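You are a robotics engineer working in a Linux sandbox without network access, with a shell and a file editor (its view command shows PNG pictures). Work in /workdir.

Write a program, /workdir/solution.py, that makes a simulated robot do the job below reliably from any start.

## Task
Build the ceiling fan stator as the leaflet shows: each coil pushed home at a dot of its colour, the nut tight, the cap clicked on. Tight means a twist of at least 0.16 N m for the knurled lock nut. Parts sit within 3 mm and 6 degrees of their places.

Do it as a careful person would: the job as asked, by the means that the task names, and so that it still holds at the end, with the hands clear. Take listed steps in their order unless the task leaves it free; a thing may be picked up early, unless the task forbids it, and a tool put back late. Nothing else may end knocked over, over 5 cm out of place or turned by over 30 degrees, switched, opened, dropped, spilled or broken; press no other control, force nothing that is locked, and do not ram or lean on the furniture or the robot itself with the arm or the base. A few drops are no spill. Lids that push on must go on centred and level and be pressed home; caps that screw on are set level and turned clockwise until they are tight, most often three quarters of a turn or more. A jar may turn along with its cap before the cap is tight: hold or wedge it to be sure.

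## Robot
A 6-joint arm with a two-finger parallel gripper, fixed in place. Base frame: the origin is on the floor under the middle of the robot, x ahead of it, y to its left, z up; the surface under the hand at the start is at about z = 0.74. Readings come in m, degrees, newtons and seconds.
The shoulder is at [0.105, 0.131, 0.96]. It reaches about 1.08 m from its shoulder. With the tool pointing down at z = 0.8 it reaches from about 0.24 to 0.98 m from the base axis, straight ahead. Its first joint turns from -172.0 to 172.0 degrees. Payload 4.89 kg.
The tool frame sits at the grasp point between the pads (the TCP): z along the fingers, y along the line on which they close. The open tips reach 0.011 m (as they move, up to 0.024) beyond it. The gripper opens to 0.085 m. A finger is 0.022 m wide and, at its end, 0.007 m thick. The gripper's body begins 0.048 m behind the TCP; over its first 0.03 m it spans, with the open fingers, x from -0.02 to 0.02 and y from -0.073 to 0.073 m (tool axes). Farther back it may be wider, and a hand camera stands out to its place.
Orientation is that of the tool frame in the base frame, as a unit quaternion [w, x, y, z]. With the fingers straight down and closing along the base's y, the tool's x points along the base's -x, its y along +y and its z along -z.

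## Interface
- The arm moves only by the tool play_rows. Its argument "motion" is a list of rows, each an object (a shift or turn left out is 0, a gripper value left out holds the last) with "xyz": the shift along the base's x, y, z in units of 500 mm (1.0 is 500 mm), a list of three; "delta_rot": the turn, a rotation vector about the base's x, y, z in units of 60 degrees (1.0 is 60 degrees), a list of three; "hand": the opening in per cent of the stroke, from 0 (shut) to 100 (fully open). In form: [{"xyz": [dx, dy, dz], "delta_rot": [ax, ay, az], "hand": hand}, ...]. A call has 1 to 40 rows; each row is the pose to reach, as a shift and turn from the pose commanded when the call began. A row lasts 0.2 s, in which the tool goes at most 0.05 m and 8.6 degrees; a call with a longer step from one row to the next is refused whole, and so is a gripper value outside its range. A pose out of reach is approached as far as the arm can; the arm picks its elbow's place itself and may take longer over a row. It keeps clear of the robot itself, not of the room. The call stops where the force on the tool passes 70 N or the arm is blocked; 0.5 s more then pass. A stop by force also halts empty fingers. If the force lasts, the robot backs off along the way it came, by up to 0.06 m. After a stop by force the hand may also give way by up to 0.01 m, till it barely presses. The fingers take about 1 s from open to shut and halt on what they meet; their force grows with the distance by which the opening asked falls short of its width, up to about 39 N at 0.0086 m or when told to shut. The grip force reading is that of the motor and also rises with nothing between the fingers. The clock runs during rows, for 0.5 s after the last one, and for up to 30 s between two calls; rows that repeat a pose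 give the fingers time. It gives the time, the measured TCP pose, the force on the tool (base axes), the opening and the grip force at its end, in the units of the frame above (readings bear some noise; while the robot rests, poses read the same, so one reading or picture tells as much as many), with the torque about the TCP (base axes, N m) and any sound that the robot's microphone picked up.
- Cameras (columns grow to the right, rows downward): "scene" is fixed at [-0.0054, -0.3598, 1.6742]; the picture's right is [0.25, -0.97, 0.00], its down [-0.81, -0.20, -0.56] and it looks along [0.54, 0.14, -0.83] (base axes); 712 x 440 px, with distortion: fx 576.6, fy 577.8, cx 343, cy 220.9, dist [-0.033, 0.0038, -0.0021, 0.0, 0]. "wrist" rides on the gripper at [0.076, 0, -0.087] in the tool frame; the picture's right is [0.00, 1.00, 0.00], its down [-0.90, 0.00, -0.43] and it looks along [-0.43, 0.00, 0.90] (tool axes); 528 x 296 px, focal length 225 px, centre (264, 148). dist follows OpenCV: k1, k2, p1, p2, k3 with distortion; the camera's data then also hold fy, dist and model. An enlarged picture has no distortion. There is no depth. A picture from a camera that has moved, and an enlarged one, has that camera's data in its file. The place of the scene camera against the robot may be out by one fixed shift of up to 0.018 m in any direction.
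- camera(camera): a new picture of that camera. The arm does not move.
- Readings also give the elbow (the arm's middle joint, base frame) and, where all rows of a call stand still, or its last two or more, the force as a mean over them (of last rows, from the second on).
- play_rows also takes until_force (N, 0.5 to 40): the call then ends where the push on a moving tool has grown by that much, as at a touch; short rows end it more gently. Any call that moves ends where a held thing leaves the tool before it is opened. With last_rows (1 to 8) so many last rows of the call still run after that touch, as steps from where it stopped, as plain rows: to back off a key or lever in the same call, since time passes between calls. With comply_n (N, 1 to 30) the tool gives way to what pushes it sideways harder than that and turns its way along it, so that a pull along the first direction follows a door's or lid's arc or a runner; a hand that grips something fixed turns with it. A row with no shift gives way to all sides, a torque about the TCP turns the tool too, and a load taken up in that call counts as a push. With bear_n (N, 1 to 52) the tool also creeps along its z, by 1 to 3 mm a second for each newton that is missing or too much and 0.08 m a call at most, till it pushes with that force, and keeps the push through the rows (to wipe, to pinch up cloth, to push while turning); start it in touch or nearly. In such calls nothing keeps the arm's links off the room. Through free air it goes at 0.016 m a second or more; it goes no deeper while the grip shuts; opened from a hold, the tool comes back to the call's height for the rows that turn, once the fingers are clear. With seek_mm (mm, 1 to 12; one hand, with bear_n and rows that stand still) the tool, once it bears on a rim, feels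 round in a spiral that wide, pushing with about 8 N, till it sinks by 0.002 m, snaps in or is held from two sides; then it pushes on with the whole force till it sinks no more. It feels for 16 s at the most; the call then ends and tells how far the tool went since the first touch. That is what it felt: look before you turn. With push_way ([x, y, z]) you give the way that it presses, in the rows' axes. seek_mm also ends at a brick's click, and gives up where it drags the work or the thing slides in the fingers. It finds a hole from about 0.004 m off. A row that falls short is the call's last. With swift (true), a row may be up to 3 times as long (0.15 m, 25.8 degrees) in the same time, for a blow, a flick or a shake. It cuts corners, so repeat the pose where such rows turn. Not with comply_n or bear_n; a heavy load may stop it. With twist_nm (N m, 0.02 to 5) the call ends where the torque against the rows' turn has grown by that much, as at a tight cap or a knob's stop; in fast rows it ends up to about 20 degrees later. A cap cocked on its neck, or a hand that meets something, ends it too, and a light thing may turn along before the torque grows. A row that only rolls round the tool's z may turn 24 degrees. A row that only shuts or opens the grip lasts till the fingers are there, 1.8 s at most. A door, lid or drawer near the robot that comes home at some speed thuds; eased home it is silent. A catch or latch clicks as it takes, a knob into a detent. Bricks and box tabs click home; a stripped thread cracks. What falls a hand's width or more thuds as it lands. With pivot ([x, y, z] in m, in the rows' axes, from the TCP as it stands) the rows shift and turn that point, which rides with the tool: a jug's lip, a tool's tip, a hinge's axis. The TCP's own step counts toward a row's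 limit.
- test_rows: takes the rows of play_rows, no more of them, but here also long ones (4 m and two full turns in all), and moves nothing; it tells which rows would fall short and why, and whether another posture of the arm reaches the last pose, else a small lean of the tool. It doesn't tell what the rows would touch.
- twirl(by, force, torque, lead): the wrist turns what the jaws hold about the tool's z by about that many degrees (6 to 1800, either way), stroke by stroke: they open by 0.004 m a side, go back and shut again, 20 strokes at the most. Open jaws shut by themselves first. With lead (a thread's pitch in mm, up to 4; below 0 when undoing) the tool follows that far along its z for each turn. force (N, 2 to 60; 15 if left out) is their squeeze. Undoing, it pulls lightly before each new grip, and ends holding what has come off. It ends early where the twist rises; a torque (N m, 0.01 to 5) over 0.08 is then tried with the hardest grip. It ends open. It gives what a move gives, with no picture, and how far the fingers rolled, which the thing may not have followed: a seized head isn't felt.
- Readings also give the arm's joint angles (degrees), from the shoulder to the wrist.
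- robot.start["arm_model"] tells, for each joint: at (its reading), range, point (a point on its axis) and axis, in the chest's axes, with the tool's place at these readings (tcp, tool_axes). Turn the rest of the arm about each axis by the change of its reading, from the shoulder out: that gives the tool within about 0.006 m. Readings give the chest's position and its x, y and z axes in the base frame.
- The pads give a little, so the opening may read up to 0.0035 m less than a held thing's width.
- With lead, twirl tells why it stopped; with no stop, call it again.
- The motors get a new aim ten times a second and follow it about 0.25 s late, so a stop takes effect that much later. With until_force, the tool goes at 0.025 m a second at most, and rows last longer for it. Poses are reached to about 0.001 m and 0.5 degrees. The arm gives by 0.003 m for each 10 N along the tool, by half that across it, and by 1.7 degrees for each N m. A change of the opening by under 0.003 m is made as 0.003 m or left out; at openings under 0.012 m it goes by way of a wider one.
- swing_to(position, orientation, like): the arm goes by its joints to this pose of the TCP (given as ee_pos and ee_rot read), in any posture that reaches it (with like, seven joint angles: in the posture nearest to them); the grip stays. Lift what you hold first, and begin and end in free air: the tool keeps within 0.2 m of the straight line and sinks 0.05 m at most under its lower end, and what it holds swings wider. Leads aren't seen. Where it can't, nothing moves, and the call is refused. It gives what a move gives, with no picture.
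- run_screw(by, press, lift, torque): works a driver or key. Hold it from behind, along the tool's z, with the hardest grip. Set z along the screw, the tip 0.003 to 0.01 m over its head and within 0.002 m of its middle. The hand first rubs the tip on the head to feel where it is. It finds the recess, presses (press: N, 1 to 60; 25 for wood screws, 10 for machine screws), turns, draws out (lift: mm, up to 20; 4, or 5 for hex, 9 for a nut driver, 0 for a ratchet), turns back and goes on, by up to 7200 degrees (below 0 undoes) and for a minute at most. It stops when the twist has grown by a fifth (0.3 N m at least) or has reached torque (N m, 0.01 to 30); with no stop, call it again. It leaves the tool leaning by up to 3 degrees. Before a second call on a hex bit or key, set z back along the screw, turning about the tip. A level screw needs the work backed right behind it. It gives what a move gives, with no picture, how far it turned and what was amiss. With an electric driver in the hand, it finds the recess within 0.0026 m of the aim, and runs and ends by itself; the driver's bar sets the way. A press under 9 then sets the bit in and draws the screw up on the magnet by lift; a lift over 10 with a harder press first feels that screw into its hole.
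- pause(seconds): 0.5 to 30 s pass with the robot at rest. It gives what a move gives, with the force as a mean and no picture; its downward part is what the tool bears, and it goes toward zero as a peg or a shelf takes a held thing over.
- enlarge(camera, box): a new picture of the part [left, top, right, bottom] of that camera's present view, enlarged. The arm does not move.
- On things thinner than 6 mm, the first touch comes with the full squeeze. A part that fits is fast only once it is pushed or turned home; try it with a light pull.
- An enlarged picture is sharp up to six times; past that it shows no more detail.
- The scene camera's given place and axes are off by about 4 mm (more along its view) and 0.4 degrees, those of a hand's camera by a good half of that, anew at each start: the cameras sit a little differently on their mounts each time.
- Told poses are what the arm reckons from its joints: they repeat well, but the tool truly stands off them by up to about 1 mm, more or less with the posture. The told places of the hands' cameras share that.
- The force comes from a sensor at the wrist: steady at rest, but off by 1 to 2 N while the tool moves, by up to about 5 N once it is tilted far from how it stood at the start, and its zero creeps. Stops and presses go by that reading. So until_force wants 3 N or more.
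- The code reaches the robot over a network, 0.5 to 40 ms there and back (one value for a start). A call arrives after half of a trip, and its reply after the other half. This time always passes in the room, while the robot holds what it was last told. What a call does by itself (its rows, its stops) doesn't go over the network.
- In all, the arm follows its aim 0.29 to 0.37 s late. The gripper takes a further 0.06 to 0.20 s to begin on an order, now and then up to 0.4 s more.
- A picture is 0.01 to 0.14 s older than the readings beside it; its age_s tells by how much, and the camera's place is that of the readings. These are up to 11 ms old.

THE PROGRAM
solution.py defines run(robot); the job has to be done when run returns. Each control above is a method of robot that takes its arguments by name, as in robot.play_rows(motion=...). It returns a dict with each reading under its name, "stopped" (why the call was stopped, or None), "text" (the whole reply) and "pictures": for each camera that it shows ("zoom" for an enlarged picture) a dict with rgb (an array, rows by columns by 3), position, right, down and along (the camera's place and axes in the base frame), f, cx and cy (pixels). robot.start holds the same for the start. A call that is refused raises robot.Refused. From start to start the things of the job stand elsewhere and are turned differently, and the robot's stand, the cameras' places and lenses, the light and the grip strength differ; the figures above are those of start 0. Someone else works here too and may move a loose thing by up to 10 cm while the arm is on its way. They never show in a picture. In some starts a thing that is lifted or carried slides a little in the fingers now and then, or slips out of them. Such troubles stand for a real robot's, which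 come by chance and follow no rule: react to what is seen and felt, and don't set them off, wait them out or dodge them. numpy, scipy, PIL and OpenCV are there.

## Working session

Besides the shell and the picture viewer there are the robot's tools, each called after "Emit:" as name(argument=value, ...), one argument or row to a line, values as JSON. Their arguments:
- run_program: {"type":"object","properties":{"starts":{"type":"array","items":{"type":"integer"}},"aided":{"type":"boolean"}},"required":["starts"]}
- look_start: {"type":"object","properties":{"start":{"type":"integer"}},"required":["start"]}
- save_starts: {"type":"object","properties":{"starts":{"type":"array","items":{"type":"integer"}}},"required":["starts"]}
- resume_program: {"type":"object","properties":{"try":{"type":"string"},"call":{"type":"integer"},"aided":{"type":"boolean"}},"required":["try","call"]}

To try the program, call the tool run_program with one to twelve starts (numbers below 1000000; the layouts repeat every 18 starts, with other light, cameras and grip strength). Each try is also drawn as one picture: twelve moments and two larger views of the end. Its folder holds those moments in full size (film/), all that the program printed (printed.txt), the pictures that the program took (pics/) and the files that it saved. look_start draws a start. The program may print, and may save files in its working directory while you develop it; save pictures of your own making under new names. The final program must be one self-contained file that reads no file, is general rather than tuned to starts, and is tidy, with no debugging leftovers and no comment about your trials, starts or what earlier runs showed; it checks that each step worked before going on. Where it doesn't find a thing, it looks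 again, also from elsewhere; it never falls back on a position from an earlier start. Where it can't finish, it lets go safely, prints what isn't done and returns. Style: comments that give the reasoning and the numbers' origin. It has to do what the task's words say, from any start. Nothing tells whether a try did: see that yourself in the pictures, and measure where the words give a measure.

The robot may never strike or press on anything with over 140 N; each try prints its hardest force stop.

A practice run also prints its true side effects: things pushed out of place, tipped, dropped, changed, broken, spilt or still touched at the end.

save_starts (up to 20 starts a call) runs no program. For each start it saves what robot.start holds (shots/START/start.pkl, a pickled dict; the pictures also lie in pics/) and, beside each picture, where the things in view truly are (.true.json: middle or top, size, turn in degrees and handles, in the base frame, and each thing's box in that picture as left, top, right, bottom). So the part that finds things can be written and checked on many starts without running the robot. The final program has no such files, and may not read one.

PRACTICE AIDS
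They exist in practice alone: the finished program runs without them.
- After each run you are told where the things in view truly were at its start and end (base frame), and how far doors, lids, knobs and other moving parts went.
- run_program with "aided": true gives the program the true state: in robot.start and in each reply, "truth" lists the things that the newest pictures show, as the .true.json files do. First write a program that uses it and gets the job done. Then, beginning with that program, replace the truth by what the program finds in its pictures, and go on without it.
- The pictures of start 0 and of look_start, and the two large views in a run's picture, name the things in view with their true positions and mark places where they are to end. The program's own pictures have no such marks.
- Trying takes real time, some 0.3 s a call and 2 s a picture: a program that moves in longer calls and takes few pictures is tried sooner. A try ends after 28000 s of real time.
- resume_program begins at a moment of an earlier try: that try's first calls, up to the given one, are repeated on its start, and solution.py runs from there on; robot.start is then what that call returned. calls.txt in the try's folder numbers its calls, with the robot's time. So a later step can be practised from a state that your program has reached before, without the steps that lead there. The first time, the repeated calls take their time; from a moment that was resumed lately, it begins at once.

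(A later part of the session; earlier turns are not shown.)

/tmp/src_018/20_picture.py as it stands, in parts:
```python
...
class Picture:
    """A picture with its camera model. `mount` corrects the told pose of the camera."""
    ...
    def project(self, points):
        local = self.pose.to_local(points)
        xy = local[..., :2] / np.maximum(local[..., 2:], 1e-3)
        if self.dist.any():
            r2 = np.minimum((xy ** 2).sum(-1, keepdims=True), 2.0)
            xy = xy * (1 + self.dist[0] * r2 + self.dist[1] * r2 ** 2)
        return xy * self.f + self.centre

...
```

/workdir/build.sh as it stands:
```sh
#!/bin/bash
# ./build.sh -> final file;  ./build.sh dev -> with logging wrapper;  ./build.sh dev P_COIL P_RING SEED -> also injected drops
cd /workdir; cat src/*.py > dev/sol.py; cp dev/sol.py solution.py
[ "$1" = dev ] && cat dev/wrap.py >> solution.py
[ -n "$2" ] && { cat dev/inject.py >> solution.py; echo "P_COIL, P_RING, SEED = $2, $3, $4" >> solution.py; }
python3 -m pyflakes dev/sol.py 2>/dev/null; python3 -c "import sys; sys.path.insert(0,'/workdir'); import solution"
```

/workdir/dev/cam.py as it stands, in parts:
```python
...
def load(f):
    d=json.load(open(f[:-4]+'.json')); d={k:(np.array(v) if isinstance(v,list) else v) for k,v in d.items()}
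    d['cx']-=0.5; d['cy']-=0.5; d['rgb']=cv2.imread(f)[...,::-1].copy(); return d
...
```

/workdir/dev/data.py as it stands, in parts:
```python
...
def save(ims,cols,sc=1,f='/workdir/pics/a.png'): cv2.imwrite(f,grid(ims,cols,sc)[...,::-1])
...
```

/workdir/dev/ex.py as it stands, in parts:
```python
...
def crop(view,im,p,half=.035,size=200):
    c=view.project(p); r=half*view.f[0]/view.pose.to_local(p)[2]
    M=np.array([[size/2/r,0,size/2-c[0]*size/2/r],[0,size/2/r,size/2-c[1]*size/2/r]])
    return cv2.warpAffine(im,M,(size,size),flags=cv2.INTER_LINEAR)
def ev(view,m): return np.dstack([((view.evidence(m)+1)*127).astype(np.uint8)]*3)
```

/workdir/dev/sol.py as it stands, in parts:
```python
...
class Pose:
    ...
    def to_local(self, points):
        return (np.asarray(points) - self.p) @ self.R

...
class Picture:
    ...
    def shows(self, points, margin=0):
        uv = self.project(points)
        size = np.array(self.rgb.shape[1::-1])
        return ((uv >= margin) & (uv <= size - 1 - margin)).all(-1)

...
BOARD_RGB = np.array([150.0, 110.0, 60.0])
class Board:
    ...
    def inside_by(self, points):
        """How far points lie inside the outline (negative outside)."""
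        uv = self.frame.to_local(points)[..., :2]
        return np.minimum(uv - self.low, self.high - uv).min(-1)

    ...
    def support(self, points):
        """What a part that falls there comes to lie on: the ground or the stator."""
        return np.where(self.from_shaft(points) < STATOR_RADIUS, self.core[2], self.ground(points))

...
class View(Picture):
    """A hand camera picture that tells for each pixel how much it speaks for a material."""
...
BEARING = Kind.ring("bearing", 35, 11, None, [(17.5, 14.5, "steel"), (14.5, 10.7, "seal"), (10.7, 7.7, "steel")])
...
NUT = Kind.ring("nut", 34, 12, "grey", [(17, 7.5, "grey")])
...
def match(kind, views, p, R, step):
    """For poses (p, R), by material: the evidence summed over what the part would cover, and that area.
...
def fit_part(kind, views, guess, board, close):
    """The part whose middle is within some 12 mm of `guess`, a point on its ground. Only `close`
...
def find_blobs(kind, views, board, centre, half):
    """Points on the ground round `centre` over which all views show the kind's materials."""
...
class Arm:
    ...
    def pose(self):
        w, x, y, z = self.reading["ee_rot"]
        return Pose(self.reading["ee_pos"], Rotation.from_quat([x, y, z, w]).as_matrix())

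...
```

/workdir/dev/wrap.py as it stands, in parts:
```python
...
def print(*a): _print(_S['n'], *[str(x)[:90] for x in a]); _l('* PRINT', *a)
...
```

```bash
cd /workdir && for s in 60 70; do echo "=== $s"; grep -n '^\* ' runs/021_start$s/log.txt | grep -v -E 'MOUNTED|\* load|coil' | cut -c1-230 | tail -40; tail -3 runs/021_start$s/log.txt | cut -c1-600; ls runs/021_start$s; done
```

```text
=== 60
852:* set_down [0.92, -0.079, 0.776] 0.1s
856:* PRINT Trying again: the part slipped out of the fingers
876:* set_down [0.92, -0.079, 0.776] 0.0s
929:* set_down [0.886, -0.002, 0.779] 0.1s
1030:* examine joint cup [0.737, -0.426, 0.757] tilt 0 yaw 0 q 0.74 rest 1 -> joint cup [0.737, -0.426, 0.757] tilt 0 yaw -0 q 0.82 rest 1 [('joint cup', [0.3, -1.5, 0.1], 161.0, 0)] 1.0s
1031:* pick joint cup final True tilt -0 w 56.0 open 68.0 gap 8.7 skew 0 lean -0 then -0 roll 3
1043:* INJECT joint cup from shaft 0 z 0.913 [0.772, -0.277, 0.913]
1044:* PRINT Trying again: the part slipped out of the fingers
1057:* touch joint cup (10,) -0.0 False
1061:* touch joint cup () 0.2 False
1068:* examine spacer [0.594, -0.31, 0.762] tilt 0 yaw 0 q 0.61 rest 1 -> spacer [0.595, -0.31, 0.762] tilt 0 yaw 0 q 0.62 rest 1 [('shaft spacer', [0.4, -0.9, -0.4], -126.0, 0)] 0.7s
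1069:* pick spacer final True tilt -0 w 23.0 open 35.0 gap 12.0 skew 0 lean 0 then 0 roll 2
1079:* INJECT spacer from shaft 94 z 0.932 [0.679, -0.294, 0.932]
1080:* PRINT Trying again: the part slipped out of the fingers
1093:* examine spacer [0.658, -0.312, 0.763] tilt 90 yaw -14 q 0.81 rest 1 -> spacer [0.657, -0.312, 0.763] tilt 90 yaw 167 q 0.69 rest 1 [('shaft spacer', [1.2, -1.2, 0.1], -15.0, 90)] 0.6s
1094:* pick spacer final False tilt -10 w 23.0 open 35.0 gap 3.6 skew 0 lean 15 then -10 roll 57
1100:* set_down [0.618, -0.283, 0.786] 0.0s
1105:* let go spacer [-156.8, -4.1, -61.2]
1116:* examine spacer [0.615, -0.281, 0.764] tilt 90 yaw 66 q 1.00 rest 1 -> spacer [0.615, -0.284, 0.763] tilt 90 yaw 67 q 0.76 rest 1 [('shaft spacer', [0.6, -0.7, 0.1], 66.0, 90)] 0.7s
1117:* pick spacer final False tilt 33 w 23.0 open 35.0 gap 8.5 skew 0 lean -0 then -57 roll -18
1123:* set_down [0.608, -0.291, 0.774] 0.2s
1128:* let go spacer [-165.3, 5.3, -64.3]
1139:* examine spacer [0.606, -0.272, 0.761] tilt 0 yaw 6 q 1.00 rest 1 -> spacer [0.607, -0.272, 0.762] tilt 0 yaw -0 q 0.63 rest 1 [('shaft spacer', [0.7, -1.2, -0.4], -62.0, 0)] 0.7s
1140:* pick spacer final True tilt -0 w 23.0 open 35.0 gap 12.0 skew 0 lean 0 then -0 roll 6
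1150:* let go spacer [-0.2, -0.1, 3.3]
1158:* touch spacer () -0.9 False
1170:* examine bearing [0.665, -0.342, 0.757] tilt 0 yaw -0 q 0.59 rest 1 -> bearing [0.665, -0.342, 0.757] tilt 0 yaw 180 q 0.94 rest 1 [('shaft bearing', [0.3, -1.0, 0.1], 148.0, 0)] 0.6s
1171:* pick bearing final True tilt -0 w 35.0 open 47.0 gap 7.1 skew 0 lean 0 then 0 roll -41
1182:* let go bearing [0.8, -0.2, 48.8]
1192:* touch bearing (30,) 25.5 False
1198:* touch bearing () 0.2 False
1205:* examine washer [0.57, -0.451, 0.763] tilt 0 yaw 118 q 0.84 rest 1 -> washer [0.57, -0.45, 0.763] tilt 0 yaw -0 q 0.87 rest 1 [('fibre washer', [0.8, -1.3, -0.4], -135.0, 0)] 0.6s
1206:* pick washer final True tilt -0 w 28.0 open 40.0 gap 12.0 skew 0 lean -0 then -0 roll 7
1216:* let go washer [-0.4, 0.2, 36.3]
1226:* touch washer (10,) 0.1 False
1232:* touch washer () -0.1 False
1261:* survey 3.5s cloud 22266 board [-310.0, -125.0] [311.0, 161.0]
1292:* survey 3.4s cloud 23338 board [-310.0, -125.0] [311.0, 161.0]
1299:* PRINT Gave up: no loose nut is to be seen. Not done: nut, cap, last check
1302:* END [('red', 59.7, -6.3, 0), ('red', 58.4, -6.3, 0), ('yel', 58.3, -6.3, 0), ('yel', 60.1, -6.3, 0), ('blu', 58.7, -6.3, 0), ('blu', 58.4, -6.3, 180), ('red', 58.1, -6.3, 0), ('red', 59.8, -6.3, 0), ('yel', 59.8, -6.3, 0), 
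#1086 1737.0 play_ 3  [0.9483, -0.1148, 1.0052] [-0.3, 0.8, 0.9] -0.01 0.0853 0.0 
#1087 1738.4 play_ 4  [0.9473, -0.1146, 1.0857] [1.7, 0.3, 0.4] -0.02 0.0853 0.0 
* END [('red', 59.7, -6.3, 0), ('red', 58.4, -6.3, 0), ('yel', 58.3, -6.3, 0), ('yel', 60.1, -6.3, 0), ('blu', 58.7, -6.3, 0), ('blu', 58.4, -6.3, 180), ('red', 58.1, -6.3, 0), ('red', 59.8, -6.3, 0), ('yel', 59.8, -6.3, 0), ('yel', 57.8, -6.3, 0), ('blu', 60.0, -6.3, 0), ('blu', 59.2, -6.3, 0), ('joi', 1.2, 5.7, 0), ('sha', 1.2, 13.7, 0), ('sha', 1.2, 28.7, 0), ('fib', 1.2, 35.7, 0)]
calls.txt
film
film.png
log.txt
pics
printed.txt
rec.pkl
solution.py
=== 70
15:* stator [664.7, -240.6, 815.8] 44.93 [-0.99, -0.14, 0.74, -2.86, 1.35, -2.37]
42:* survey 34.2s cloud 15537 board [-308.0, -125.0] [312.0, 161.0]
105:* set_down [0.801, -0.211, 0.784] 0.0s
219:* set_down [0.73, 0.017, 0.784] 0.0s
277:* PRINT Trying again: the part slipped out of the fingers
521:* PRINT Trying again: a finger met something on its way down
542:* set_down [0.771, 0.054, 0.788] 0.0s
564:* set_down [0.771, 0.057, 0.784] 0.2s
662:* examine joint cup [0.523, -0.357, 0.758] tilt 0 yaw -39 q 0.76 rest 1 -> joint cup [0.522, -0.358, 0.758] tilt 0 yaw -120 q 0.91 rest 1 [('joint cup', [-0.3, 0.1, 0.6], 79.0, 0)] 1.0s
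663:* pick joint cup final True tilt 0 w 56.0 open 68.0 gap 10.0 skew 0 lean 0 then 0 roll -6
673:* INJECT joint cup from shaft 125 z 0.863 [0.568, -0.32, 0.863]
674:* PRINT Trying again: the part slipped out of the fingers
692:* examine joint cup [0.555, -0.331, 0.758] tilt 0 yaw -118 q 0.86 rest 1 -> joint cup [0.555, -0.331, 0.758] tilt 0 yaw -0 q 0.89 rest 1 [('joint cup', [-0.4, -0.1, 0.6], 89.0, 0)] 0.9s
693:* pick joint cup final True tilt -0 w 56.0 open 68.0 gap 5.1 skew 0 lean 0 then -0 roll 43
702:* PRINT Trying again: the part slipped out of the fingers
720:* examine joint cup [0.569, -0.32, 0.758] tilt 0 yaw -138 q 0.88 rest 1 -> joint cup [0.568, -0.321, 0.758] tilt 0 yaw -0 q 0.88 rest 1 [('joint cup', [-0.0, -0.5, 0.6], 127.0, 0)] 0.9s
721:* pick joint cup final True tilt -0 w 56.0 open 68.0 gap 10.0 skew 0 lean -0 then 0 roll -60
732:* let go joint cup [0.7, -0.5, 0.5]
740:* touch joint cup (10,) 0.2 False
745:* touch joint cup () -0.1 False
757:* examine spacer [0.453, -0.496, 0.752] tilt 90 yaw -46 q 0.84 rest 1 -> spacer [0.453, -0.496, 0.752] tilt 90 yaw 134 q 0.70 rest 1 [('shaft spacer', [0.7, 0.9, 0.6], 134.0, 90)] 0.9s
758:* pick spacer final False tilt 33 w 23.0 open 35.0 gap 3.2 skew 0 lean -0 then -57 roll 84
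765:* set_down [0.558, -0.422, 0.775] 0.2s
770:* let go spacer [-114.8, -163.5, -62.8]
781:* examine spacer [0.55, -0.404, 0.763] tilt 0 yaw 24 q 1.00 rest 1 -> spacer [0.55, -0.404, 0.762] tilt 0 yaw 180 q 0.57 rest 1 [('shaft spacer', [-0.2, 0.5, 0.1], -134.0, 180)] 0.6s
782:* pick spacer final True tilt -0 w 23.0 open 35.0 gap 12.0 skew 0 lean 0 then 0 roll -7
793:* INJECT spacer from shaft 0 z 0.891 [0.665, -0.241, 0.891]
794:* PRINT Trying again: the part slipped out of the fingers
808:* touch spacer () -0.3 False
841:* survey 4.4s cloud 25196 board [-308.0, -125.0] [312.0, 161.0]
863:* examine bearing [0.685, -0.546, 0.754] tilt 31 yaw -80 q 0.15 rest 0 -> None None 0.8s
889:* survey 3.2s cloud 27571 board [-308.0, -125.0] [312.0, 161.0]
899:* PRINT Gave up: no loose bearing is to be seen. Not done: bearing, washer, nut, cap, last check
902:* END [('red', 60.0, -6.8, 0), ('red', 59.6, -6.8, 0), ('yel', 59.9, -6.8, 0), ('yel', 59.6, -6.8, 0), ('blu', 59.4, -6.8, 0), ('blu', 60.3, -6.8, 0), ('red', 59.3, -6.8, 0), ('red', 60.9, -6.8, 0), ('yel', 59.7, -6.8, 0), ('y
#747 1213.8 play_ 3  [0.8815, -0.0958, 1.0149] [-0.7, 1.2, -1.3] -0.02 0.0853 0.0 
#748 1215.2 play_ 4  [0.8809, -0.0961, 1.0948] [-0.8, 0.0, -2.5] 0.01 0.0853 0.0 
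* END [('red', 60.0, -6.8, 0), ('red', 59.6, -6.8, 0), ('yel', 59.9, -6.8, 0), ('yel', 59.6, -6.8, 0), ('blu', 59.4, -6.8, 0), ('blu', 60.3, -6.8, 0), ('red', 59.3, -6.8, 0), ('red', 60.9, -6.8, 0), ('yel', 59.7, -6.8, 0), ('yel', 59.4, -6.8, 0), ('blu', 61.0, -6.8, 0), ('blu', 60.5, -6.8, 0), ('joi', 0.5, 5.2, 0), ('sha', 0.5, 13.2, 180), ('sha', 333.5, -61.8, 36), ('fib', 266.0, -52.8, 0)]
calls.txt
film
film.png
log.txt
pics
printed.txt
rec.pkl
solution.py
```

```bash
cd /workdir && for s in 60 70; do echo "=== $s"; awk '/^\* survey/{p=1} /^#/{p=0} p' runs/021_start$s/log.txt | grep -v coil| cut -c1-200; done; cat dev/rec.py dev/ex.py; cat /tmp/p1.py; cat dev/data.py
```

```text
=== 60
* survey 30.4s cloud 15802 board [-310.0, -125.0] [311.0, 161.0]
    bearing [0.665, -0.342, 0.757] tilt 0 yaw -0 q 0.59 rest 1
    cap [0.504, -0.441, 0.762] tilt 90 yaw -43 q 0.82 rest 1
    cap [0.564, -0.363, 0.761] tilt 0 yaw -162 q 0.37 rest 1
    cap [1.141, -0.055, 0.753] tilt 55 yaw 55 q 0.31 rest 0
    cap [0.975, 0.106, 0.753] tilt 61 yaw 39 q 0.27 rest 0
    joint cup [0.737, -0.426, 0.757] tilt 0 yaw 0 q 0.74 rest 1
    joint cup [0.751, -0.579, 0.765] tilt 51 yaw -40 q 0.22 rest 0
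    spacer [0.594, -0.31, 0.762] tilt 0 yaw 0 q 0.61 rest 1
    washer [0.57, -0.451, 0.763] tilt 0 yaw 118 q 0.84 rest 1
* survey 3.5s cloud 22266 board [-310.0, -125.0] [311.0, 161.0]
    cap [0.504, -0.441, 0.762] tilt 90 yaw -43 q 0.82 rest 1
    cap [0.564, -0.363, 0.761] tilt 0 yaw -162 q 0.37 rest 1
    cap [1.141, -0.055, 0.753] tilt 55 yaw 55 q 0.31 rest 0
    cap [0.975, 0.106, 0.753] tilt 61 yaw 39 q 0.27 rest 0
    joint cup [0.751, -0.579, 0.765] tilt 51 yaw -40 q 0.22 rest 0
* survey 3.4s cloud 23338 board [-310.0, -125.0] [311.0, 161.0]
    cap [0.504, -0.441, 0.762] tilt 90 yaw -43 q 0.82 rest 1
    cap [0.564, -0.363, 0.761] tilt 0 yaw -162 q 0.37 rest 1
    cap [1.141, -0.055, 0.753] tilt 55 yaw 55 q 0.31 rest 0
    cap [0.975, 0.106, 0.753] tilt 61 yaw 39 q 0.27 rest 0
    joint cup [0.751, -0.579, 0.765] tilt 51 yaw -40 q 0.22 rest 0
* PRINT Gave up: no loose nut is to be seen. Not done: nut, cap, last check
=== 70
* survey 34.2s cloud 15537 board [-308.0, -125.0] [312.0, 161.0]
    cap [0.403, -0.353, 0.761] tilt 0 yaw -0 q 0.75 rest 1
    cap [0.648, -0.543, 0.754] tilt 63 yaw -3 q 0.25 rest 0
    cap [0.974, 0.039, 0.754] tilt 63 yaw 59 q 0.23 rest 0
    cap [0.869, 0.142, 0.753] tilt 34 yaw -101 q 0.21 rest 0
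    cap [0.921, 0.092, 0.753] tilt 27 yaw -100 q 0.18 rest 0
    cap [0.938, -0.03, 0.754] tilt 60 yaw 118 q 0.13 rest 0
    joint cup [0.523, -0.357, 0.758] tilt 0 yaw -39 q 0.76 rest 1
    nut [0.439, -0.325, 0.758] tilt 0 yaw 161 q 0.40 rest 1
    spacer [0.453, -0.496, 0.752] tilt 90 yaw -46 q 0.84 rest 1
    washer [0.464, -0.413, 0.763] tilt 0 yaw 99 q 0.86 rest 1
* survey 4.4s cloud 25196 board [-308.0, -125.0] [312.0, 161.0]
    bearing [0.685, -0.546, 0.754] tilt 31 yaw -80 q 0.15 rest 0
    cap [0.403, -0.353, 0.761] tilt 0 yaw -0 q 0.75 rest 1
    cap [0.974, 0.039, 0.754] tilt 63 yaw 59 q 0.23 rest 0
    cap [0.869, 0.142, 0.753] tilt 34 yaw -101 q 0.21 rest 0
    cap [0.921, 0.092, 0.753] tilt 27 yaw -100 q 0.18 rest 0
    cap [0.938, -0.03, 0.754] tilt 60 yaw 118 q 0.13 rest 0
    joint cup [0.622, -0.541, 0.76] tilt 34 yaw -41 q 0.38 rest 0
    nut [0.439, -0.325, 0.758] tilt 0 yaw 161 q 0.40 rest 1
    washer [0.464, -0.413, 0.763] tilt 0 yaw 99 q 0.86 rest 1
* survey 3.2s cloud 27571 board [-308.0, -125.0] [312.0, 161.0]
    cap [0.403, -0.353, 0.761] tilt 0 yaw -0 q 0.75 rest 1
    cap [0.974, 0.039, 0.754] tilt 63 yaw 59 q 0.23 rest 0
    cap [0.869, 0.142, 0.753] tilt 34 yaw -101 q 0.21 rest 0
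    cap [0.921, 0.092, 0.753] tilt 27 yaw -100 q 0.18 rest 0
    cap [0.938, -0.03, 0.754] tilt 60 yaw 118 q 0.13 rest 0
    joint cup [0.622, -0.541, 0.76] tilt 34 yaw -41 q 0.38 rest 0
    nut [0.439, -0.325, 0.758] tilt 0 yaw 161 q 0.40 rest 1
    washer [0.464, -0.413, 0.763] tilt 0 yaw 99 q 0.86 rest 1
* PRINT Gave up: no loose bearing is to be seen. Not done: bearing, washer, nut, cap, last check
import sys; sys.path.insert(0,'/workdir/dev')
import pickle, glob
from sol import *; from data import *
KN={k.name:k for k in KINDS}
def load(run):
    R=pickle.load(open(glob.glob(f'/workdir/runs/{run}/rec.pkl')[0],'rb'))
    sv=[r for r in R if r[0]=='survey']
    if not sv: return R,None,None,None
    _,_,cloud,core,phase,mount,hd,low,high,wood=sv[0]
    return R,Board(core,hd,low,high),mount,wood
def outline(im,view,kind,pose,col,k=1,off=(0,0)):
    h=kind.half
    if kind.is_round:
        a=np.linspace(0,2*np.pi,40); L=[np.c_[h[0]*np.cos(a),h[0]*np.sin(a),np.full(40,z)] for z in (h[2],-h[2])]
    else: L=[np.array([[x,-1,-1],[x,1,-1],[x,1,1],[x,-1,1],[x,-1,-1]])*h for x in (1,-1)]
    for l in L:
        q=(view.project(pose.to_world(l))-off+.5)*k-.5
        cv2.polylines(im,[np.rint(q*16).astype(np.int32)],False,col,1,cv2.LINE_AA,4)
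    return im
def loads(run):
    R,board,mount,wood=load(run); out=[]
    for i,r in enumerate(R):
        if r[0]=='load':
            pic=[x for x in R[:i] if x[0]=='pic'][-1]
            out.append((r[1],KN[r[2]],Pose(*r[3]),Pose(*r[4]),Pose(*r[5]),View(pic[2],mount,board,wood,[Part(KN[r[2]],Pose(*r[3])*Pose(*r[4]),1,True)]),pic[3]))
    return out
# replay of examine records:  exams(run) -> list of dict(n, kind, guess, res, pics, truth, cloud)
import sys; sys.path.insert(0,'/workdir/dev')
from rec import *
NAME={'joint cup':'joint cup','shaft spacer':'spacer','shaft bearing':'bearing','fibre washer':'washer','knurled lock nut':'nut'}
def tparts(T):
    out=[]
    for t in T:
        n=NAME.get(t['name'],t['name'])
        if n in KN: out.append(Part(KN[n],Pose(t['centre'],turn(UP,t['yaw'])),1,True))
    return out
def exams(run):
    R,board,mount,wood=load(run); out=[]
    for i,r in enumerate(R):
        if r[0]=='examine':
            pics=[x for x in R[:i] if x[0]=='pic']
            # a failed examine may be followed by a scan pair
            k=max(j for j in range(len(pics)) if pics[j][2]['f']>600 and j>=2 and abs(pics[j-1][2]['f']-450)<25)
            out.append(dict(n=r[1],kind=KN[r[2]],guess=r[3],res=r[4],pics=pics[k-2:k+1],cloud=r[5],board=board,mount=mount,wood=wood,run=run))
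    return out
def views_of(e):
    T={tuple(t['centre']):t for p in e['pics'] for t in p[3]}.values()
    e['truth']=list(T); P=[p for p in tparts(T) if e['board'].from_shaft(p.pose.p)>.09]
    return [View(p[2],e['mount'],e['board'],e['wood'],P) for p in e['pics']]
def crop(view,im,p,half=.035,size=200):
    c=view.project(p); r=half*view.f[0]/view.pose.to_local(p)[2]
    M=np.array([[size/2/r,0,size/2-c[0]*size/2/r],[0,size/2/r,size/2-c[1]*size/2/r]])
    return cv2.warpAffine(im,M,(size,size),flags=cv2.INTER_LINEAR)
def ev(view,m): return np.dstack([((view.evidence(m)+1)*127).astype(np.uint8)]*3)
import sys; sys.path.insert(0,'/workdir/dev')
from ex import *
def pics(run,a,b):
    R,board,mount,wood=load(run); return [r for r in R if r[0]=='pic' and a<=r[1]<=b]
if __name__=='__main__':
    P=pics('019_start5',560,572)+pics('019_start2',676,712)[-4:]
    print([p[1] for p in P]); save([p[2]['rgb'] for p in P[:2]+P[-4:-2]],2)
import pickle,glob,numpy as np,cv2
def get(s):
    f=sorted(glob.glob(f'/workdir/runs/*_start{s}/data.pkl'))[-1]
    return pickle.load(open(f,'rb'))
def grid(ims,cols,sc=1):
    ims=[cv2.resize(np.ascontiguousarray(i if i.ndim==3 else np.dstack([i]*3)),None,fx=sc,fy=sc,interpolation=cv2.INTER_AREA if sc<1 else cv2.INTER_NEAREST) for i in ims]
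    h=max(i.shape[0] for i in ims); w=max(i.shape[1] for i in ims)
    ims=[cv2.copyMakeBorder(i,0,h-i.shape[0],0,w-i.shape[1],0) for i in ims]
    while len(ims)%cols: ims.append(np.zeros_like(ims[0]))
    return np.vstack([np.hstack(ims[i:i+cols]) for i in range(0,len(ims),cols)])
def save(ims,cols,sc=1,f='/workdir/pics/a.png'): cv2.imwrite(f,grid(ims,cols,sc)[...,::-1])
def hview(pic,P,lo=0.73,hi=0.83):
    uv=np.rint(pic.project(P)).astype(int); h,w=pic.rgb.shape[:2]; ok=(uv>=0).all(1)&(uv[:,0]<w)&(uv[:,1]<h)
    g=np.zeros((h,w),np.uint8); m=np.zeros((h,w),bool); g[uv[ok,1],uv[ok,0]]=np.clip((P[ok,2]-lo)/(hi-lo)*255,0,255); m[uv[ok,1],uv[ok,0]]=1
    return cv2.applyColorMap(g,cv2.COLORMAP_TURBO)[...,::-1]*m[...,None].astype(np.uint8)
```

View /workdir/runs/021_start60/film.png

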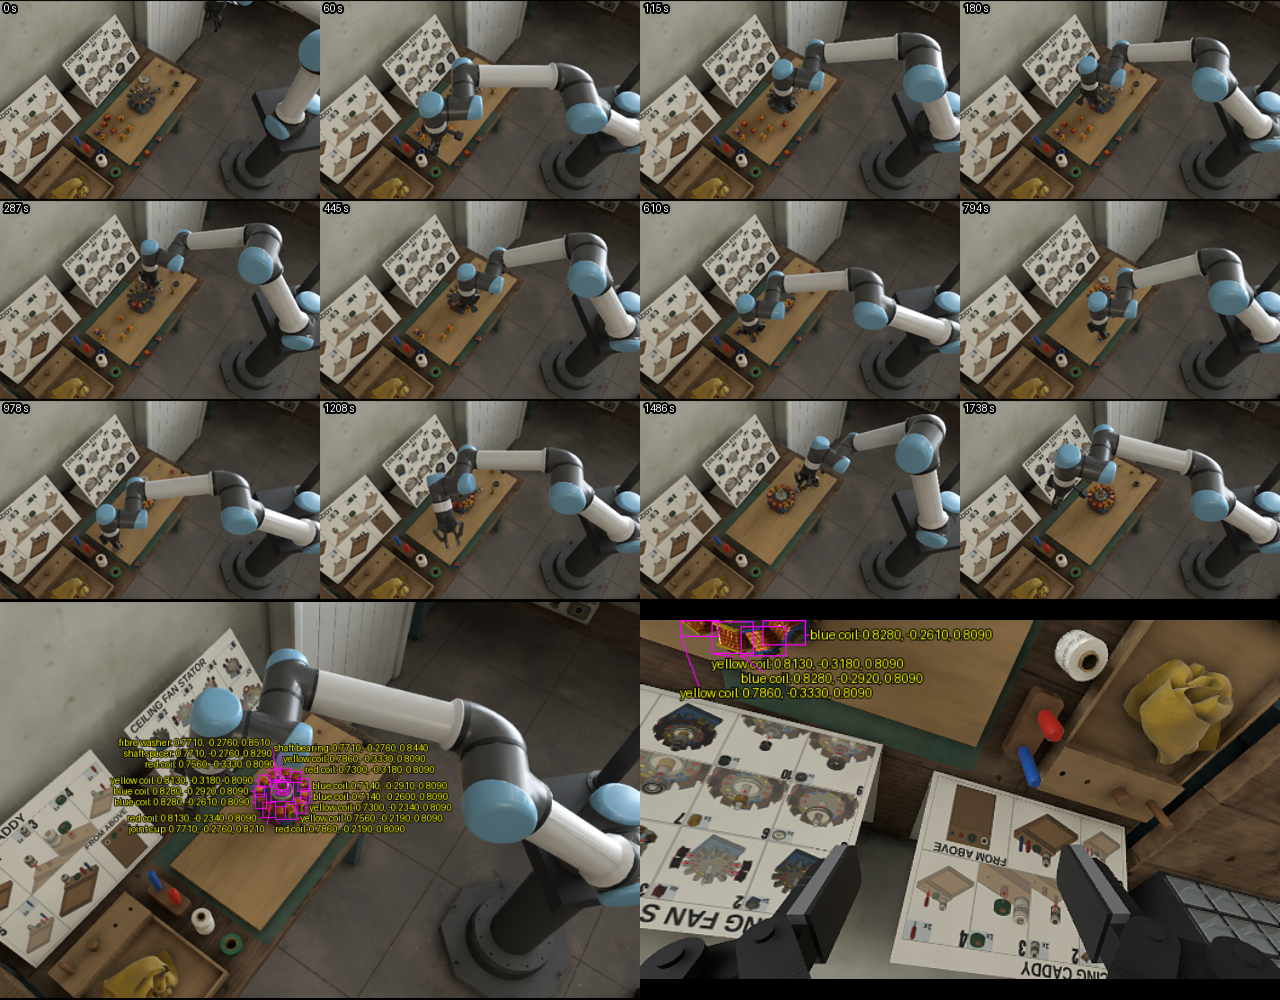

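```bash
cd /workdir && ./build.sh >/dev/null; cat > /tmp/a1.py <<'E'
import sys; sys.path.insert(0,'/workdir/dev')
from ex import *
def pics(run,a,b):
    R,board,mount,wood=load(run); return [r for r in R if r[0]=='pic' and a<=r[1]<=b]
ims=[]
for run,kind,at in (('021_start60',NUT,(0.564,-0.363,0.757)),('021_start70',BEARING,(0.366,-0.389,0.754))):
    R,board,mount,wood=load(run); at=np.array(at)
    P=[r for r in R if r[0]=='pic' and abs(r[2]['f']-225*1.85)<12]
    row=[]
    for a,b in zip(P[::2],P[1::2]):
        V=[View(p[2],mount,board,wood,[]) for p in (a,b)]
        if not all(v.shows(at,10) for v in V): continue
        tgt=np.r_[at[:2],board.top]
        bl=find_blobs(kind,V,board,tgt,.26)
        d=np.linalg.norm((bl-at)[:,:2],axis=1) if len(bl) else np.array([9])
        pt=fit_part(kind,V,np.r_[at[:2],board.support(at)],board,False)
        e,c=match(kind,V,pt.pose.p[None],pt.pose.R[None],1.0)
        print(run,a[1],'blob rank',d.argmin(),'of',len(bl),'d %.3f'%d.min(),'q %.2f'%pt.quality,'raw',np.round(e/c,2),pt.pose.p.round(3),pt.resting,'inside',board.inside_by(at).round(3), V[0].wood.round())
        for v in V[:1]: row.append(np.vstack([crop(v,v.rgb,at,.045)]+[crop(v,ev(v,m),at,.045) for m in (kind.materials+kind.materials)[:2]]))
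    ims+=row[:3]
save(ims,6)
E
python /tmp/a1.py
```

```text
021_start60 909 blob rank 0 of 1 d 0.002 q 0.33 raw [[0.33]] [ 0.563 -0.363  0.758] True inside 0.074 [134. 109.  72.]
```

View /workdir/pics/a.png

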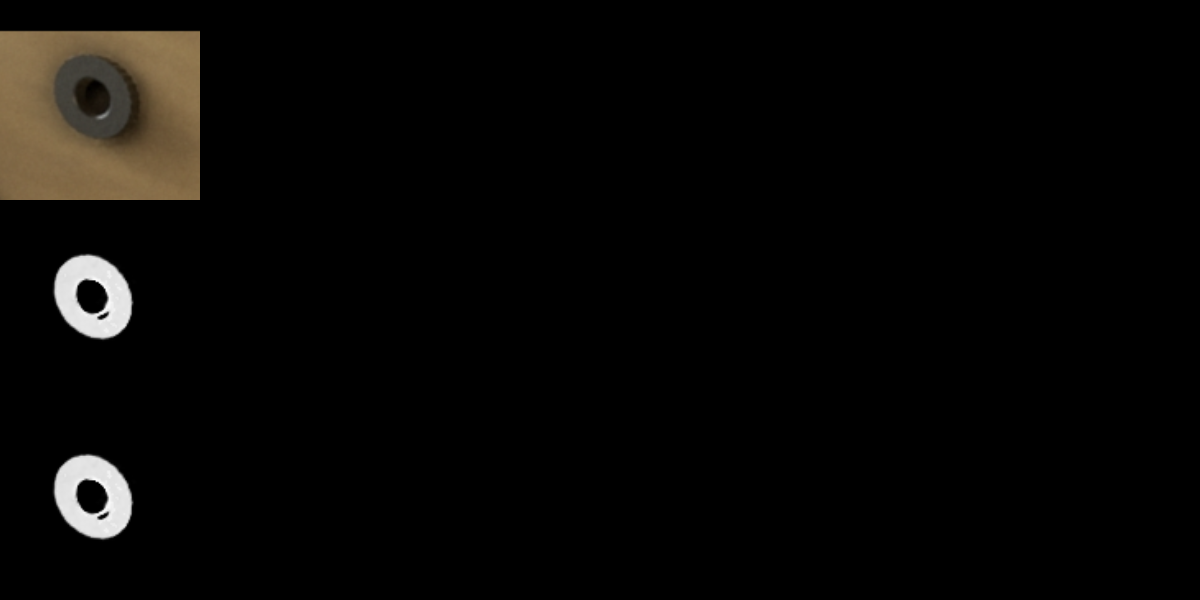

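```bash
cd /workdir && cat > dev/scans.py <<'E'
# scans(run) -> list of (n, [pic records]) for every scan pair; true_rings(run) -> first true places
import sys; sys.path.insert(0,'/workdir/dev')
from ex import *
def scans(run):
    R,board,mount,wood=load(run)
    P=[r for r in R if r[0]=='pic']; f0=min(p[2]['f'] for p in P)
    S=[p for p in P if abs(p[2]['f']/f0-1.85)<.02]
    out=[];i=0
    while i+1<len(S):
        if S[i+1][1]-S[i][1]<=4: out.append(S[i:i+2]); i+=2
        else: i+=1
    sv=[r for r in R if r[0]=='survey'][0][1]
    return out,board,mount,wood,sv
E
ls -d runs/*/rec.pkl | wc -l; ls -d runs/01[4-9]*/rec.pkl runs/02*/rec.pkl | cut -d/ -f2 | tr '\n' ' '; python - <<'E'
import sys; sys.path.insert(0,'/workdir/dev')
from scans import *
for run in ('021_start60','021_start70'):
    R,board,mount,wood=load(run)
    P=[r for r in R if r[0]=='pic']
    print([(p[1],round(p[2]['f'])) for p in P[:20]])
    print(P[6][3][:2])
E
```

```text
53
015_start4 017_start0 017_start10 017_start11 017_start12 017_start13 017_start15 017_start16 017_start3 017_start5 017_start6 017_start7 017_start9 018_start23 018_start24 018_start25 018_start28 018_start29 018_start30 018_start32 018_start33 018_start35 018_start37 018_start38 018_start52 019_start0 019_start1 019_start12 019_start13 019_start15 019_start17 019_start2 019_start3 019_start4 019_start5 019_start8 019_start9 020_start2 020_start4 020_start9 021_start55 021_start56 021_start59 021_start60 021_start61 021_start64 021_start65 021_start66 021_start68 021_start69 021_start70 021_start72 [(2, 541), (4, 338), (6, 451), (8, 428), (16, 225), (18, 417), (20, 417), (22, 417), (24, 417), (26, 417), (28, 417), (30, 417), (32, 417), (34, 417), (36, 417), (38, 417), (40, 417), (42, 451), (44, 451), (46, 676)]
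[{'name': 'red coil', 'centre': [0.96, -0.206, 0.766], 'size': [0.022, 0.022, 0.028], 'yaw': 128.0, 'tilt': 0, 'foot_top_z': [0.752, 0.78]}, {'name': 'red coil', 'centre': [0.976, -0.17, 0.766], 'size': [0.022, 0.022, 0.028], 'yaw': -45.0, 'tilt': 0, 'foot_top_z': [0.752, 0.78]}]
[(2, 541), (4, 338), (6, 451), (8, 428), (16, 225), (18, 417), (20, 417), (22, 417), (24, 417), (26, 417), (28, 417), (30, 417), (32, 417), (34, 417), (36, 417), (38, 417), (40, 417), (42, 451), (44, 451), (46, 676)]
[{'name': 'red coil', 'centre': [0.826, -0.199, 0.766], 'size': [0.022, 0.022, 0.028], 'yaw': 36.0, 'tilt': 0, 'foot_top_z': [0.752, 0.78]}, {'name': 'red coil', 'centre': [0.879, -0.176, 0.766], 'size': [0.022, 0.022, 0.028], 'yaw': -97.0, 'tilt': 0, 'foot_top_z': [0.752, 0.78]}]
```

```bash
cd /workdir && cat > /tmp/a2.py <<'E'
import sys; sys.path.insert(0,'/workdir/dev')
from scans import *
ims=[]
for run,at in (('021_start60',(0.564,-0.363,0.757)),('021_start70',(0.366,-0.389,0.754))):
    S,board,mount,wood,sv=scans(run)
    print(run,len(S),sv,board.frame.to_local(np.array(at)).round(3),board.low,board.high)
    cov=[]
    for pair in S:
        V=[Picture(p[2],mount) for p in pair]
        print(pair[0][1],[v.project(np.array(at)).round().tolist() for v in V],V[0].rgb.shape)
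    if run.endswith('70'):
        save([p[0][2]['rgb'] for p in S[:6]],3,.6)
E
python /tmp/a2.py; cat src/32_bench.py src/20_picture.py
```

```text
021_start60 26 40 [-0.207  0.087  0.005] [-0.31  -0.125] [0.311 0.161]
18 [[311.0, 216.0], [316.0, 216.0]] (296, 528, 3)
22 [[431.0, -30.0], [417.0, -30.0]] (296, 528, 3)
26 [[21.0, -223.0], [-8.0, -224.0]] (296, 528, 3)
30 [[-19.0, 101.0], [-15.0, 102.0]] (296, 528, 3)
34 [[-450.0, -45.0], [-434.0, -44.0]] (296, 528, 3)
38 [[-1072.0, -736.0], [-958.0, -733.0]] (296, 528, 3)
206 [[-320.0, 27.0], [-312.0, 26.0]] (296, 528, 3)
371 [[-528.0, -282.0], [-484.0, -282.0]] (296, 528, 3)
584 [[-723.0, -322.0], [-674.0, -322.0]] (296, 528, 3)
647 [[-468.0, -197.0], [-440.0, -197.0]] (296, 528, 3)
709 [[-520.0, -246.0], [-485.0, -246.0]] (296, 528, 3)
877 [[23.0, -83.0], [6.0, -84.0]] (296, 528, 3)
907 [[117.0, 42.0], [109.0, 42.0]] (296, 528, 3)
1035 [[429.0, 177.0], [431.0, 177.0]] (296, 528, 3)
1039 [[369.0, -193.0], [342.0, -192.0]] (296, 528, 3)
1043 [[50.0, -42.0], [35.0, -43.0]] (296, 528, 3)
1047 [[187.0, 256.0], [196.0, 256.0]] (296, 528, 3)
1051 [[-4.0, 323.0], [-17.0, 323.0]] (296, 528, 3)
1055 [[-224.0, 78.0], [-216.0, 77.0]] (296, 528, 3)
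1059 [[-174.0, 379.0], [-191.0, 379.0]] (296, 528, 3)
1063 [[311.0, 216.0], [316.0, 216.0]] (296, 528, 3)
1067 [[431.0, -33.0], [418.0, -33.0]] (296, 528, 3)
1071 [[18.0, -223.0], [-10.0, -222.0]] (296, 528, 3)
1075 [[-19.0, 103.0], [-16.0, 103.0]] (296, 528, 3)
1079 [[-448.0, -42.0], [-435.0, -42.0]] (296, 528, 3)
1083 [[-1076.0, -731.0], [-966.0, -731.0]] (296, 528, 3)
021_start70 25 40 [-0.316  0.107  0.002] [-0.308 -0.125] [0.312 0.161]
18 [[201.0, 153.0], [203.0, 152.0]] (296, 528, 3)
22 [[296.0, -131.0], [276.0, -130.0]] (296, 528, 3)
26 [[-171.0, -352.0], [-205.0, -351.0]] (296, 528, 3)
30 [[-164.0, 25.0], [-156.0, 25.0]] (296, 528, 3)
34 [[-649.0, -142.0], [-628.0, -142.0]] (296, 528, 3)
38 [[-1097.0, -783.0], [-1031.0, -793.0]] (296, 528, 3)
61 [[-338.0, 116.0], [-338.0, 117.0]] (296, 528, 3)
221 [[-252.0, -57.0], [-238.0, -57.0]] (296, 528, 3)
565 [[52.0, -84.0], [36.0, -84.0]] (296, 528, 3)
590 [[54.0, -85.0], [38.0, -85.0]] (296, 528, 3)
670 [[-165.0, -187.0], [-142.0, -185.0]] (296, 528, 3)
680 [[295.0, 198.0], [300.0, 198.0]] (296, 528, 3)
684 [[192.0, -143.0], [172.0, -143.0]] (296, 528, 3)
688 [[-92.0, -9.0], [-103.0, -10.0]] (296, 528, 3)
692 [[74.0, 271.0], [84.0, 270.0]] (296, 528, 3)
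696 [[-99.0, 333.0], [-114.0, 334.0]] (296, 528, 3)
700 [[-325.0, 99.0], [-322.0, 100.0]] (296, 528, 3)
704 [[-481.0, 180.0], [-488.0, 180.0]] (296, 528, 3)
708 [[-255.0, 388.0], [-275.0, 388.0]] (296, 528, 3)
724 [[201.0, 152.0], [203.0, 151.0]] (296, 528, 3)
728 [[297.0, -130.0], [278.0, -131.0]] (296, 528, 3)
732 [[-170.0, -358.0], [-208.0, -360.0]] (296, 528, 3)
736 [[-166.0, 22.0], [-158.0, 23.0]] (296, 528, 3)
740 [[-662.0, -157.0], [-631.0, -153.0]] (296, 528, 3)
744 [[-1144.0, -822.0], [-1059.0, -823.0]] (296, 528, 3)
# ---------------------------------------------------------------- the work board
BOARD_THICKNESS = 0.012
STATOR_RADIUS = 0.075   # to the tips of the teeth
COIL_RISE = 0.0074      # of a mounted coil's flanges over the core
BOARD_RGB = np.array([150.0, 110.0, 60.0])


class Board:
    """The board that the stator stands on: a rectangle low..high in `frame`, whose origin lies
    on the board under the shaft."""

    def __init__(self, core, heading, low, high):
        self.core = core
        self.top = core[2] - CORE_HEIGHT + BOARD_THICKNESS
        self.frame = Pose([core[0], core[1], self.top], turn(UP, heading))
        self.low, self.high = np.array(low), np.array(high)

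    @classmethod
    def find(cls, picture, core, phase):
        """Fit the outline to where the light wood ends. The battens hold the stator with its
        first red dot toward one end, so only a few degrees round `phase` are tried."""
        step, best = 0.001, None
        light = np.log(picture.rgb.astype(np.float32).sum(-1) + 15)
        out, along = np.arange(0.10, 0.42, step), np.arange(-0.11, 0.11, 0.004)
        for heading in phase + np.arange(-3, 3.1, 0.25):
            origin = cls(core, heading, 0, 0).frame.p
            falls = []
            for side in heading + np.array([180, 270, 0, 90]):
                strip = origin + out[:, None, None] * level(side) + along[:, None] * level(side + 90)
                fall = -ndimage.gaussian_filter1d(picture.sample(light, strip), 2, axis=0, order=1)
                fall = np.median(fall * picture.shows(strip, 5), axis=1)
                # The first strong fall is the edge; farther ones belong to the table or the leaflet.
                start = np.argmax(fall > 0.4 * fall.max())
                at = start + fall[start:start + 8].argmax()
                falls.append((fall[at], out[at]))
            strength, reach = np.array(falls).T
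            if best is None or strength.sum() > best[0]:
                best = (strength.sum(), cls(core, heading, -reach[:2], reach[2:]))
        return best[1]

    def inside_by(self, points):
        """How far points lie inside the outline (negative outside)."""
        uv = self.frame.to_local(points)[..., :2]
        return np.minimum(uv - self.low, self.high - uv).min(-1)

    def ground(self, points):
        return np.where(self.inside_by(points) > 0, self.top, self.top - BOARD_THICKNESS)

    def support(self, points):
        """What a part that falls there comes to lie on: the ground or the stator."""
        return np.where(self.from_shaft(points) < STATOR_RADIUS, self.core[2], self.ground(points))

    def from_shaft(self, points):
        return np.linalg.norm((points - self.core)[..., :2], axis=-1)

    def grid(self, step, inset=0.0):
        u, v = np.meshgrid(*[np.linspace(a + inset, b - inset, int((b - a) / step))
                             for a, b in zip(self.low, self.high)])
        return self.frame.to_world(np.dstack([u, v, np.zeros_like(u)]))


# ---------------------------------------------------------------- pictures
class Picture:
    """A picture with its camera model. `mount` corrects the told pose of the camera."""

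    def __init__(self, data, mount=np.zeros(6)):
        self.rgb = np.ascontiguousarray(data["rgb"])
        axes = np.column_stack([data["right"], data["down"], data["along"]])
        self.told = Pose(data["position"], Rotation.from_matrix(axes).as_matrix())
        self.pose = self.told.nudged(mount)
        self.f = np.array([data["f"], data.get("fy", data["f"])], float)
        # The told centre counts from a pixel's corner, array indices from its middle.
        self.centre = np.array([data["cx"], data["cy"]], float) - 0.5
        self.dist = np.asarray(data.get("dist", np.zeros(5)), float)

    def project(self, points):
        local = self.pose.to_local(points)
        xy = local[..., :2] / np.maximum(local[..., 2:], 1e-3)
        if self.dist.any():
            r2 = np.minimum((xy ** 2).sum(-1, keepdims=True), 2.0)
            xy = xy * (1 + self.dist[0] * r2 + self.dist[1] * r2 ** 2)
        return xy * self.f + self.centre

    def ray(self, pixels):
        xy = (np.asarray(pixels, float) - self.centre) / self.f
        return np.concatenate([xy, np.ones_like(xy[..., :1])], -1) @ self.pose.R.T

    def on_level(self, pixels, z):
        ray = self.ray(pixels)
        return self.pose.p + ray * (z - self.pose.p[2]) / ray[..., 2:]

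    def shows(self, points, margin=0):
        uv = self.project(points)
        size = np.array(self.rgb.shape[1::-1])
        return ((uv >= margin) & (uv <= size - 1 - margin)).all(-1)

    def sample(self, image, points):
        """Values of `image` (same size as the picture) where a 2-D array of points projects."""
        uv = self.project(points).astype(np.float32)
        return cv2.remap(image, uv, None, cv2.INTER_LINEAR, borderMode=cv2.BORDER_CONSTANT)


def stereo_cloud(left, right, near, far):
    """Points and their colours from two pictures taken side by side, for depths near..far."""
    base = right.pose.p - left.pose.p
    x = unit(base)
    z = unit(left.pose.R[:, 2] - x * (x @ left.pose.R[:, 2]))
    R = np.column_stack([x, np.cross(z, x), z])
    f, fb = left.f[0], left.f[0] * np.linalg.norm(base)
    count = int(np.ceil((fb / near - fb / far) / 16)) * 16
    rows, cols = left.rgb.shape[:2]
    # Both pictures are redrawn with the common axes R, so that a point keeps its row. The
    # margin lets the matcher work up to the picture's edge.
    u, v = np.meshgrid(np.arange(-count, cols + count) - left.centre[0], np.arange(rows) - left.centre[1])
    views, seen = [], []
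    for picture, shift in ((left, 0.0), (right, fb / far)):
        points = picture.pose.p + np.dstack([(u - shift) / f, v / f, np.ones_like(u)]) @ R.T
        views.append(picture.sample(cv2.GaussianBlur(picture.rgb, (0, 0), 0.7), points))
        seen.append(picture.shows(points, 2))
    matcher = cv2.StereoSGBM_create(0, count, 5, P1=400, P2=3200, preFilterCap=31, uniquenessRatio=8,
                                    mode=cv2.STEREO_SGBM_MODE_SGBM_3WAY)
    forth = matcher.compute(views[0], views[1]) / 16.0
    back = matcher.compute(views[1][:, ::-1].copy(), views[0][:, ::-1].copy())[:, ::-1] / 16.0
    # Keep matches that both directions agree on and that form a patch of some size.
    other = np.clip(np.rint(np.arange(u.shape[1]) - forth).astype(int), 0, u.shape[1] - 1)
    good = (forth > 0) & seen[0] & np.take_along_axis(seen[1], other, 1)
    good &= np.abs(np.take_along_axis(back, other, 1) - forth) <= 1.0
    patches = np.where(good, forth * 16, -16).astype(np.int16)
    cv2.filterSpeckles(patches, -16, 80, 12)
    good &= patches > 0
    depth = fb / (forth[good] + fb / far)
    local = np.column_stack([u[good] / f, v[good] / f, np.ones(good.sum())]) * depth[:, None]
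    return left.pose.p + local @ R.T, views[0][good]
```

View /workdir/pics/a.png

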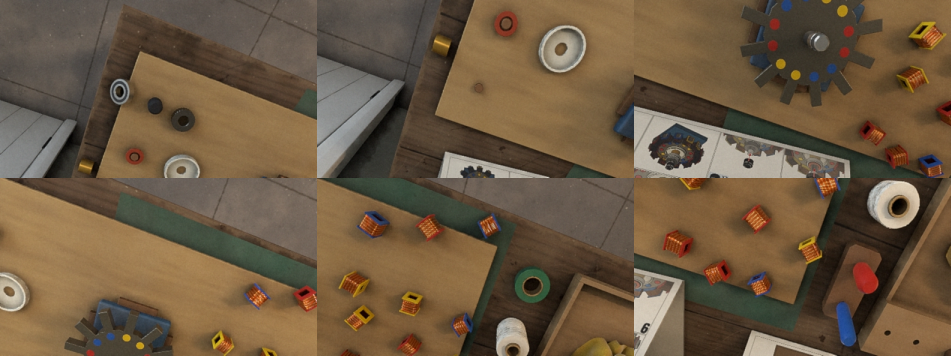

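```bash
cd /workdir && cat > dev/t_scan.py <<'E'
# quality of the true rings in the first survey of each recorded run
import sys; sys.path.insert(0,'/workdir/dev')
from scans import *
import os, multiprocessing as mp
cv2.setNumThreads(1)
KS=[KN[k] for k in sys.argv[1].split(',')]
def truths(run):
    import re
    R,board,mount,wood=load(run); out={}
    for r in R:
        if r[0]=='pic':
            for t in r[3]:
                n=NAME.get(t['name'],t['name'])
                if n in KN and KN[n].is_round and n not in out: out[n]=(np.array(t['centre']),t['tilt'])
        if r[0]=='survey': break
    # what truth does not list: from the first good examine
    for r in R:
        if r[0]=='examine' and KN[r[2]].is_round and r[2] not in out and r[4] is not None: out[r[2]]=(r[4][0],-1)
    return out
def one(run):
    try: S,board,mount,wood,sv=scans(run)
    except Exception: return run,None
    T=truths(run); res={}
    for pair in S:
        if pair[0][1]>sv: break
        V=None
        for kind in KS:
            if kind.name not in T: continue
            at,tilt=T[kind.name]
            if not all(Picture(p[2],mount).shows(at,20) for p in pair): continue
            V=V or [View(p[2],mount,board,wood,[]) for p in pair]
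            bl=find_blobs(kind,V,board,np.r_[at[:2],board.top],.26)[:12]
            d=np.linalg.norm((bl-at)[:,:2],axis=1) if len(bl) else np.array([9])
            ok=d.min()<.016
            pt=fit_part(kind,V,bl[d.argmin()] if ok else np.r_[at[:2],board.support(at)],board,False)
            res.setdefault(kind.name,[]).append((round(pt.quality,2) if ok else -round(pt.quality,2)-1,tilt,pair[0][1]))
    return run,res
if __name__=='__main__':
    runs=sorted(p.split('/')[-2] for p in glob.glob('/workdir/runs/*/rec.pkl'))
    if len(sys.argv)>2: runs=[r for r in runs if any(a in r for a in sys.argv[2].split(','))]
    with mp.Pool(2) as P: out=P.map(one,runs,1)
    for kind in KS:
        L=sorted((max(res[kind.name]),run) for run,res in out if res and kind.name in res)
        print(kind.name,len(L),'median %.2f'%np.median([l[0][0] for l in L]),[(r[1:].replace('_start','_'),q[0],q[1]) for q,r in L[:9]])
E
export OMP_NUM_THREADS=1 OPENBLAS_NUM_THREADS=1; time python dev/t_scan.py "joint cup,spacer,bearing,washer,nut,cap"
```

```text
joint cup 52 median 0.70 [('21_55', 0.54, 0), ('21_72', 0.55, 0), ('18_32', 0.59, 0), ('19_5', 0.61, 0), ('17_0', 0.62, 0), ('17_5', 0.62, 0), ('19_0', 0.62, 0), ('19_9', 0.62, 0), ('20_9', 0.62, 0)]
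spacer 52 median 0.56 [('19_15', 0.45, 0), ('21_68', 0.45, 0), ('18_30', 0.45, 0), ('19_4', 0.45, 0), ('21_55', 0.45, 0), ('19_17', 0.47, 0), ('20_4', 0.47, 0), ('21_69', 0.48, 0), ('17_15', 0.49, 0)]
bearing 52 median 0.52 [('18_38', -1.31, 0), ('13_2', -1.28, 0), ('19_2', -1.28, 0), ('20_2', -1.28, 0), ('21_66', -1.24, 0), ('21_56', -1.2, 0), ('18_52', -1.0, 38), ('21_70', -1.0, 38), ('17_16', -0.99, 38)]
washer 52 median 0.83 [('21_66', 0.79, 0), ('19_1', 0.8, 0), ('21_61', 0.8, 0), ('17_10', 0.8, 0), ('17_13', 0.8, 0), ('17_16', 0.8, 0), ('17_15', 0.81, 0), ('18_24', 0.81, 0), ('18_25', 0.81, 0)]
nut 30 median 0.31 [('21_56', 0.22, -1), ('18_52', 0.23, -1), ('19_0', 0.25, -1), ('19_15', 0.25, -1), ('17_0', 0.26, -1), ('19_4', 0.28, -1), ('21_55', 0.28, -1), ('18_25', 0.28, -1), ('18_23', 0.29, -1)]
cap 30 median 0.65 [('21_68', 0.43, -1), ('19_15', 0.57, -1), ('17_0', 0.58, -1), ('21_61', 0.58, -1), ('19_0', 0.59, -1), ('18_30', 0.6, -1), ('18_52', 0.6, -1), ('19_4', 0.6, -1), ('21_55', 0.61, -1)]
real	0m27.718s
user	0m50.393s
sys	0m3.390s
```

```bash
cd /workdir && cat > dev/s_scan.py <<'E'
import sys; sys.path.insert(0,'/workdir/dev')
from scans import *
sys.argv=[sys.argv[0]]+sys.argv[1:]
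from t_scan import truths
kind=KN[sys.argv[1]]; ims=[]
for run in sys.argv[2:]:
    run='0'+run.replace('_','_start'); S,board,mount,wood,sv=scans(run); at=truths(run)[kind.name][0]
    best=max((p for p in S if p[0][1]<sv),key=lambda pair:-np.linalg.norm(Picture(pair[0][2],mount).project(at)-(264,148)))
    v=View(best[0][2],mount,board,wood,[])
    norm=np.clip(v.rgb*(BOARD_RGB/v.wood),0,255).astype(np.uint8)
    ims.append(np.vstack([crop(v,v.rgb,at,.03,130),crop(v,norm,at,.03,130)]+[crop(v,ev(v,m),at,.03,130) for m in kind.materials]))
    print(run,v.wood.round())
save(ims,len(ims))
E
python dev/s_scan.py bearing 18_38 19_2 21_66 21_56 18_52 21_70 17_16 21_60 17_5 17_7
```

```text
018_start38 [141. 104.  66.]
019_start2 [124.  94.  59.]
021_start66 [184. 138.  81.]
021_start56 [187. 141.  88.]
018_start52 [122.  88.  54.]
021_start70 [139. 110.  71.]
017_start16 [144. 106.  64.]
021_start60 [133. 108.  72.]
017_start5 [141. 100.  56.]
017_start7 [133. 107.  70.]
```

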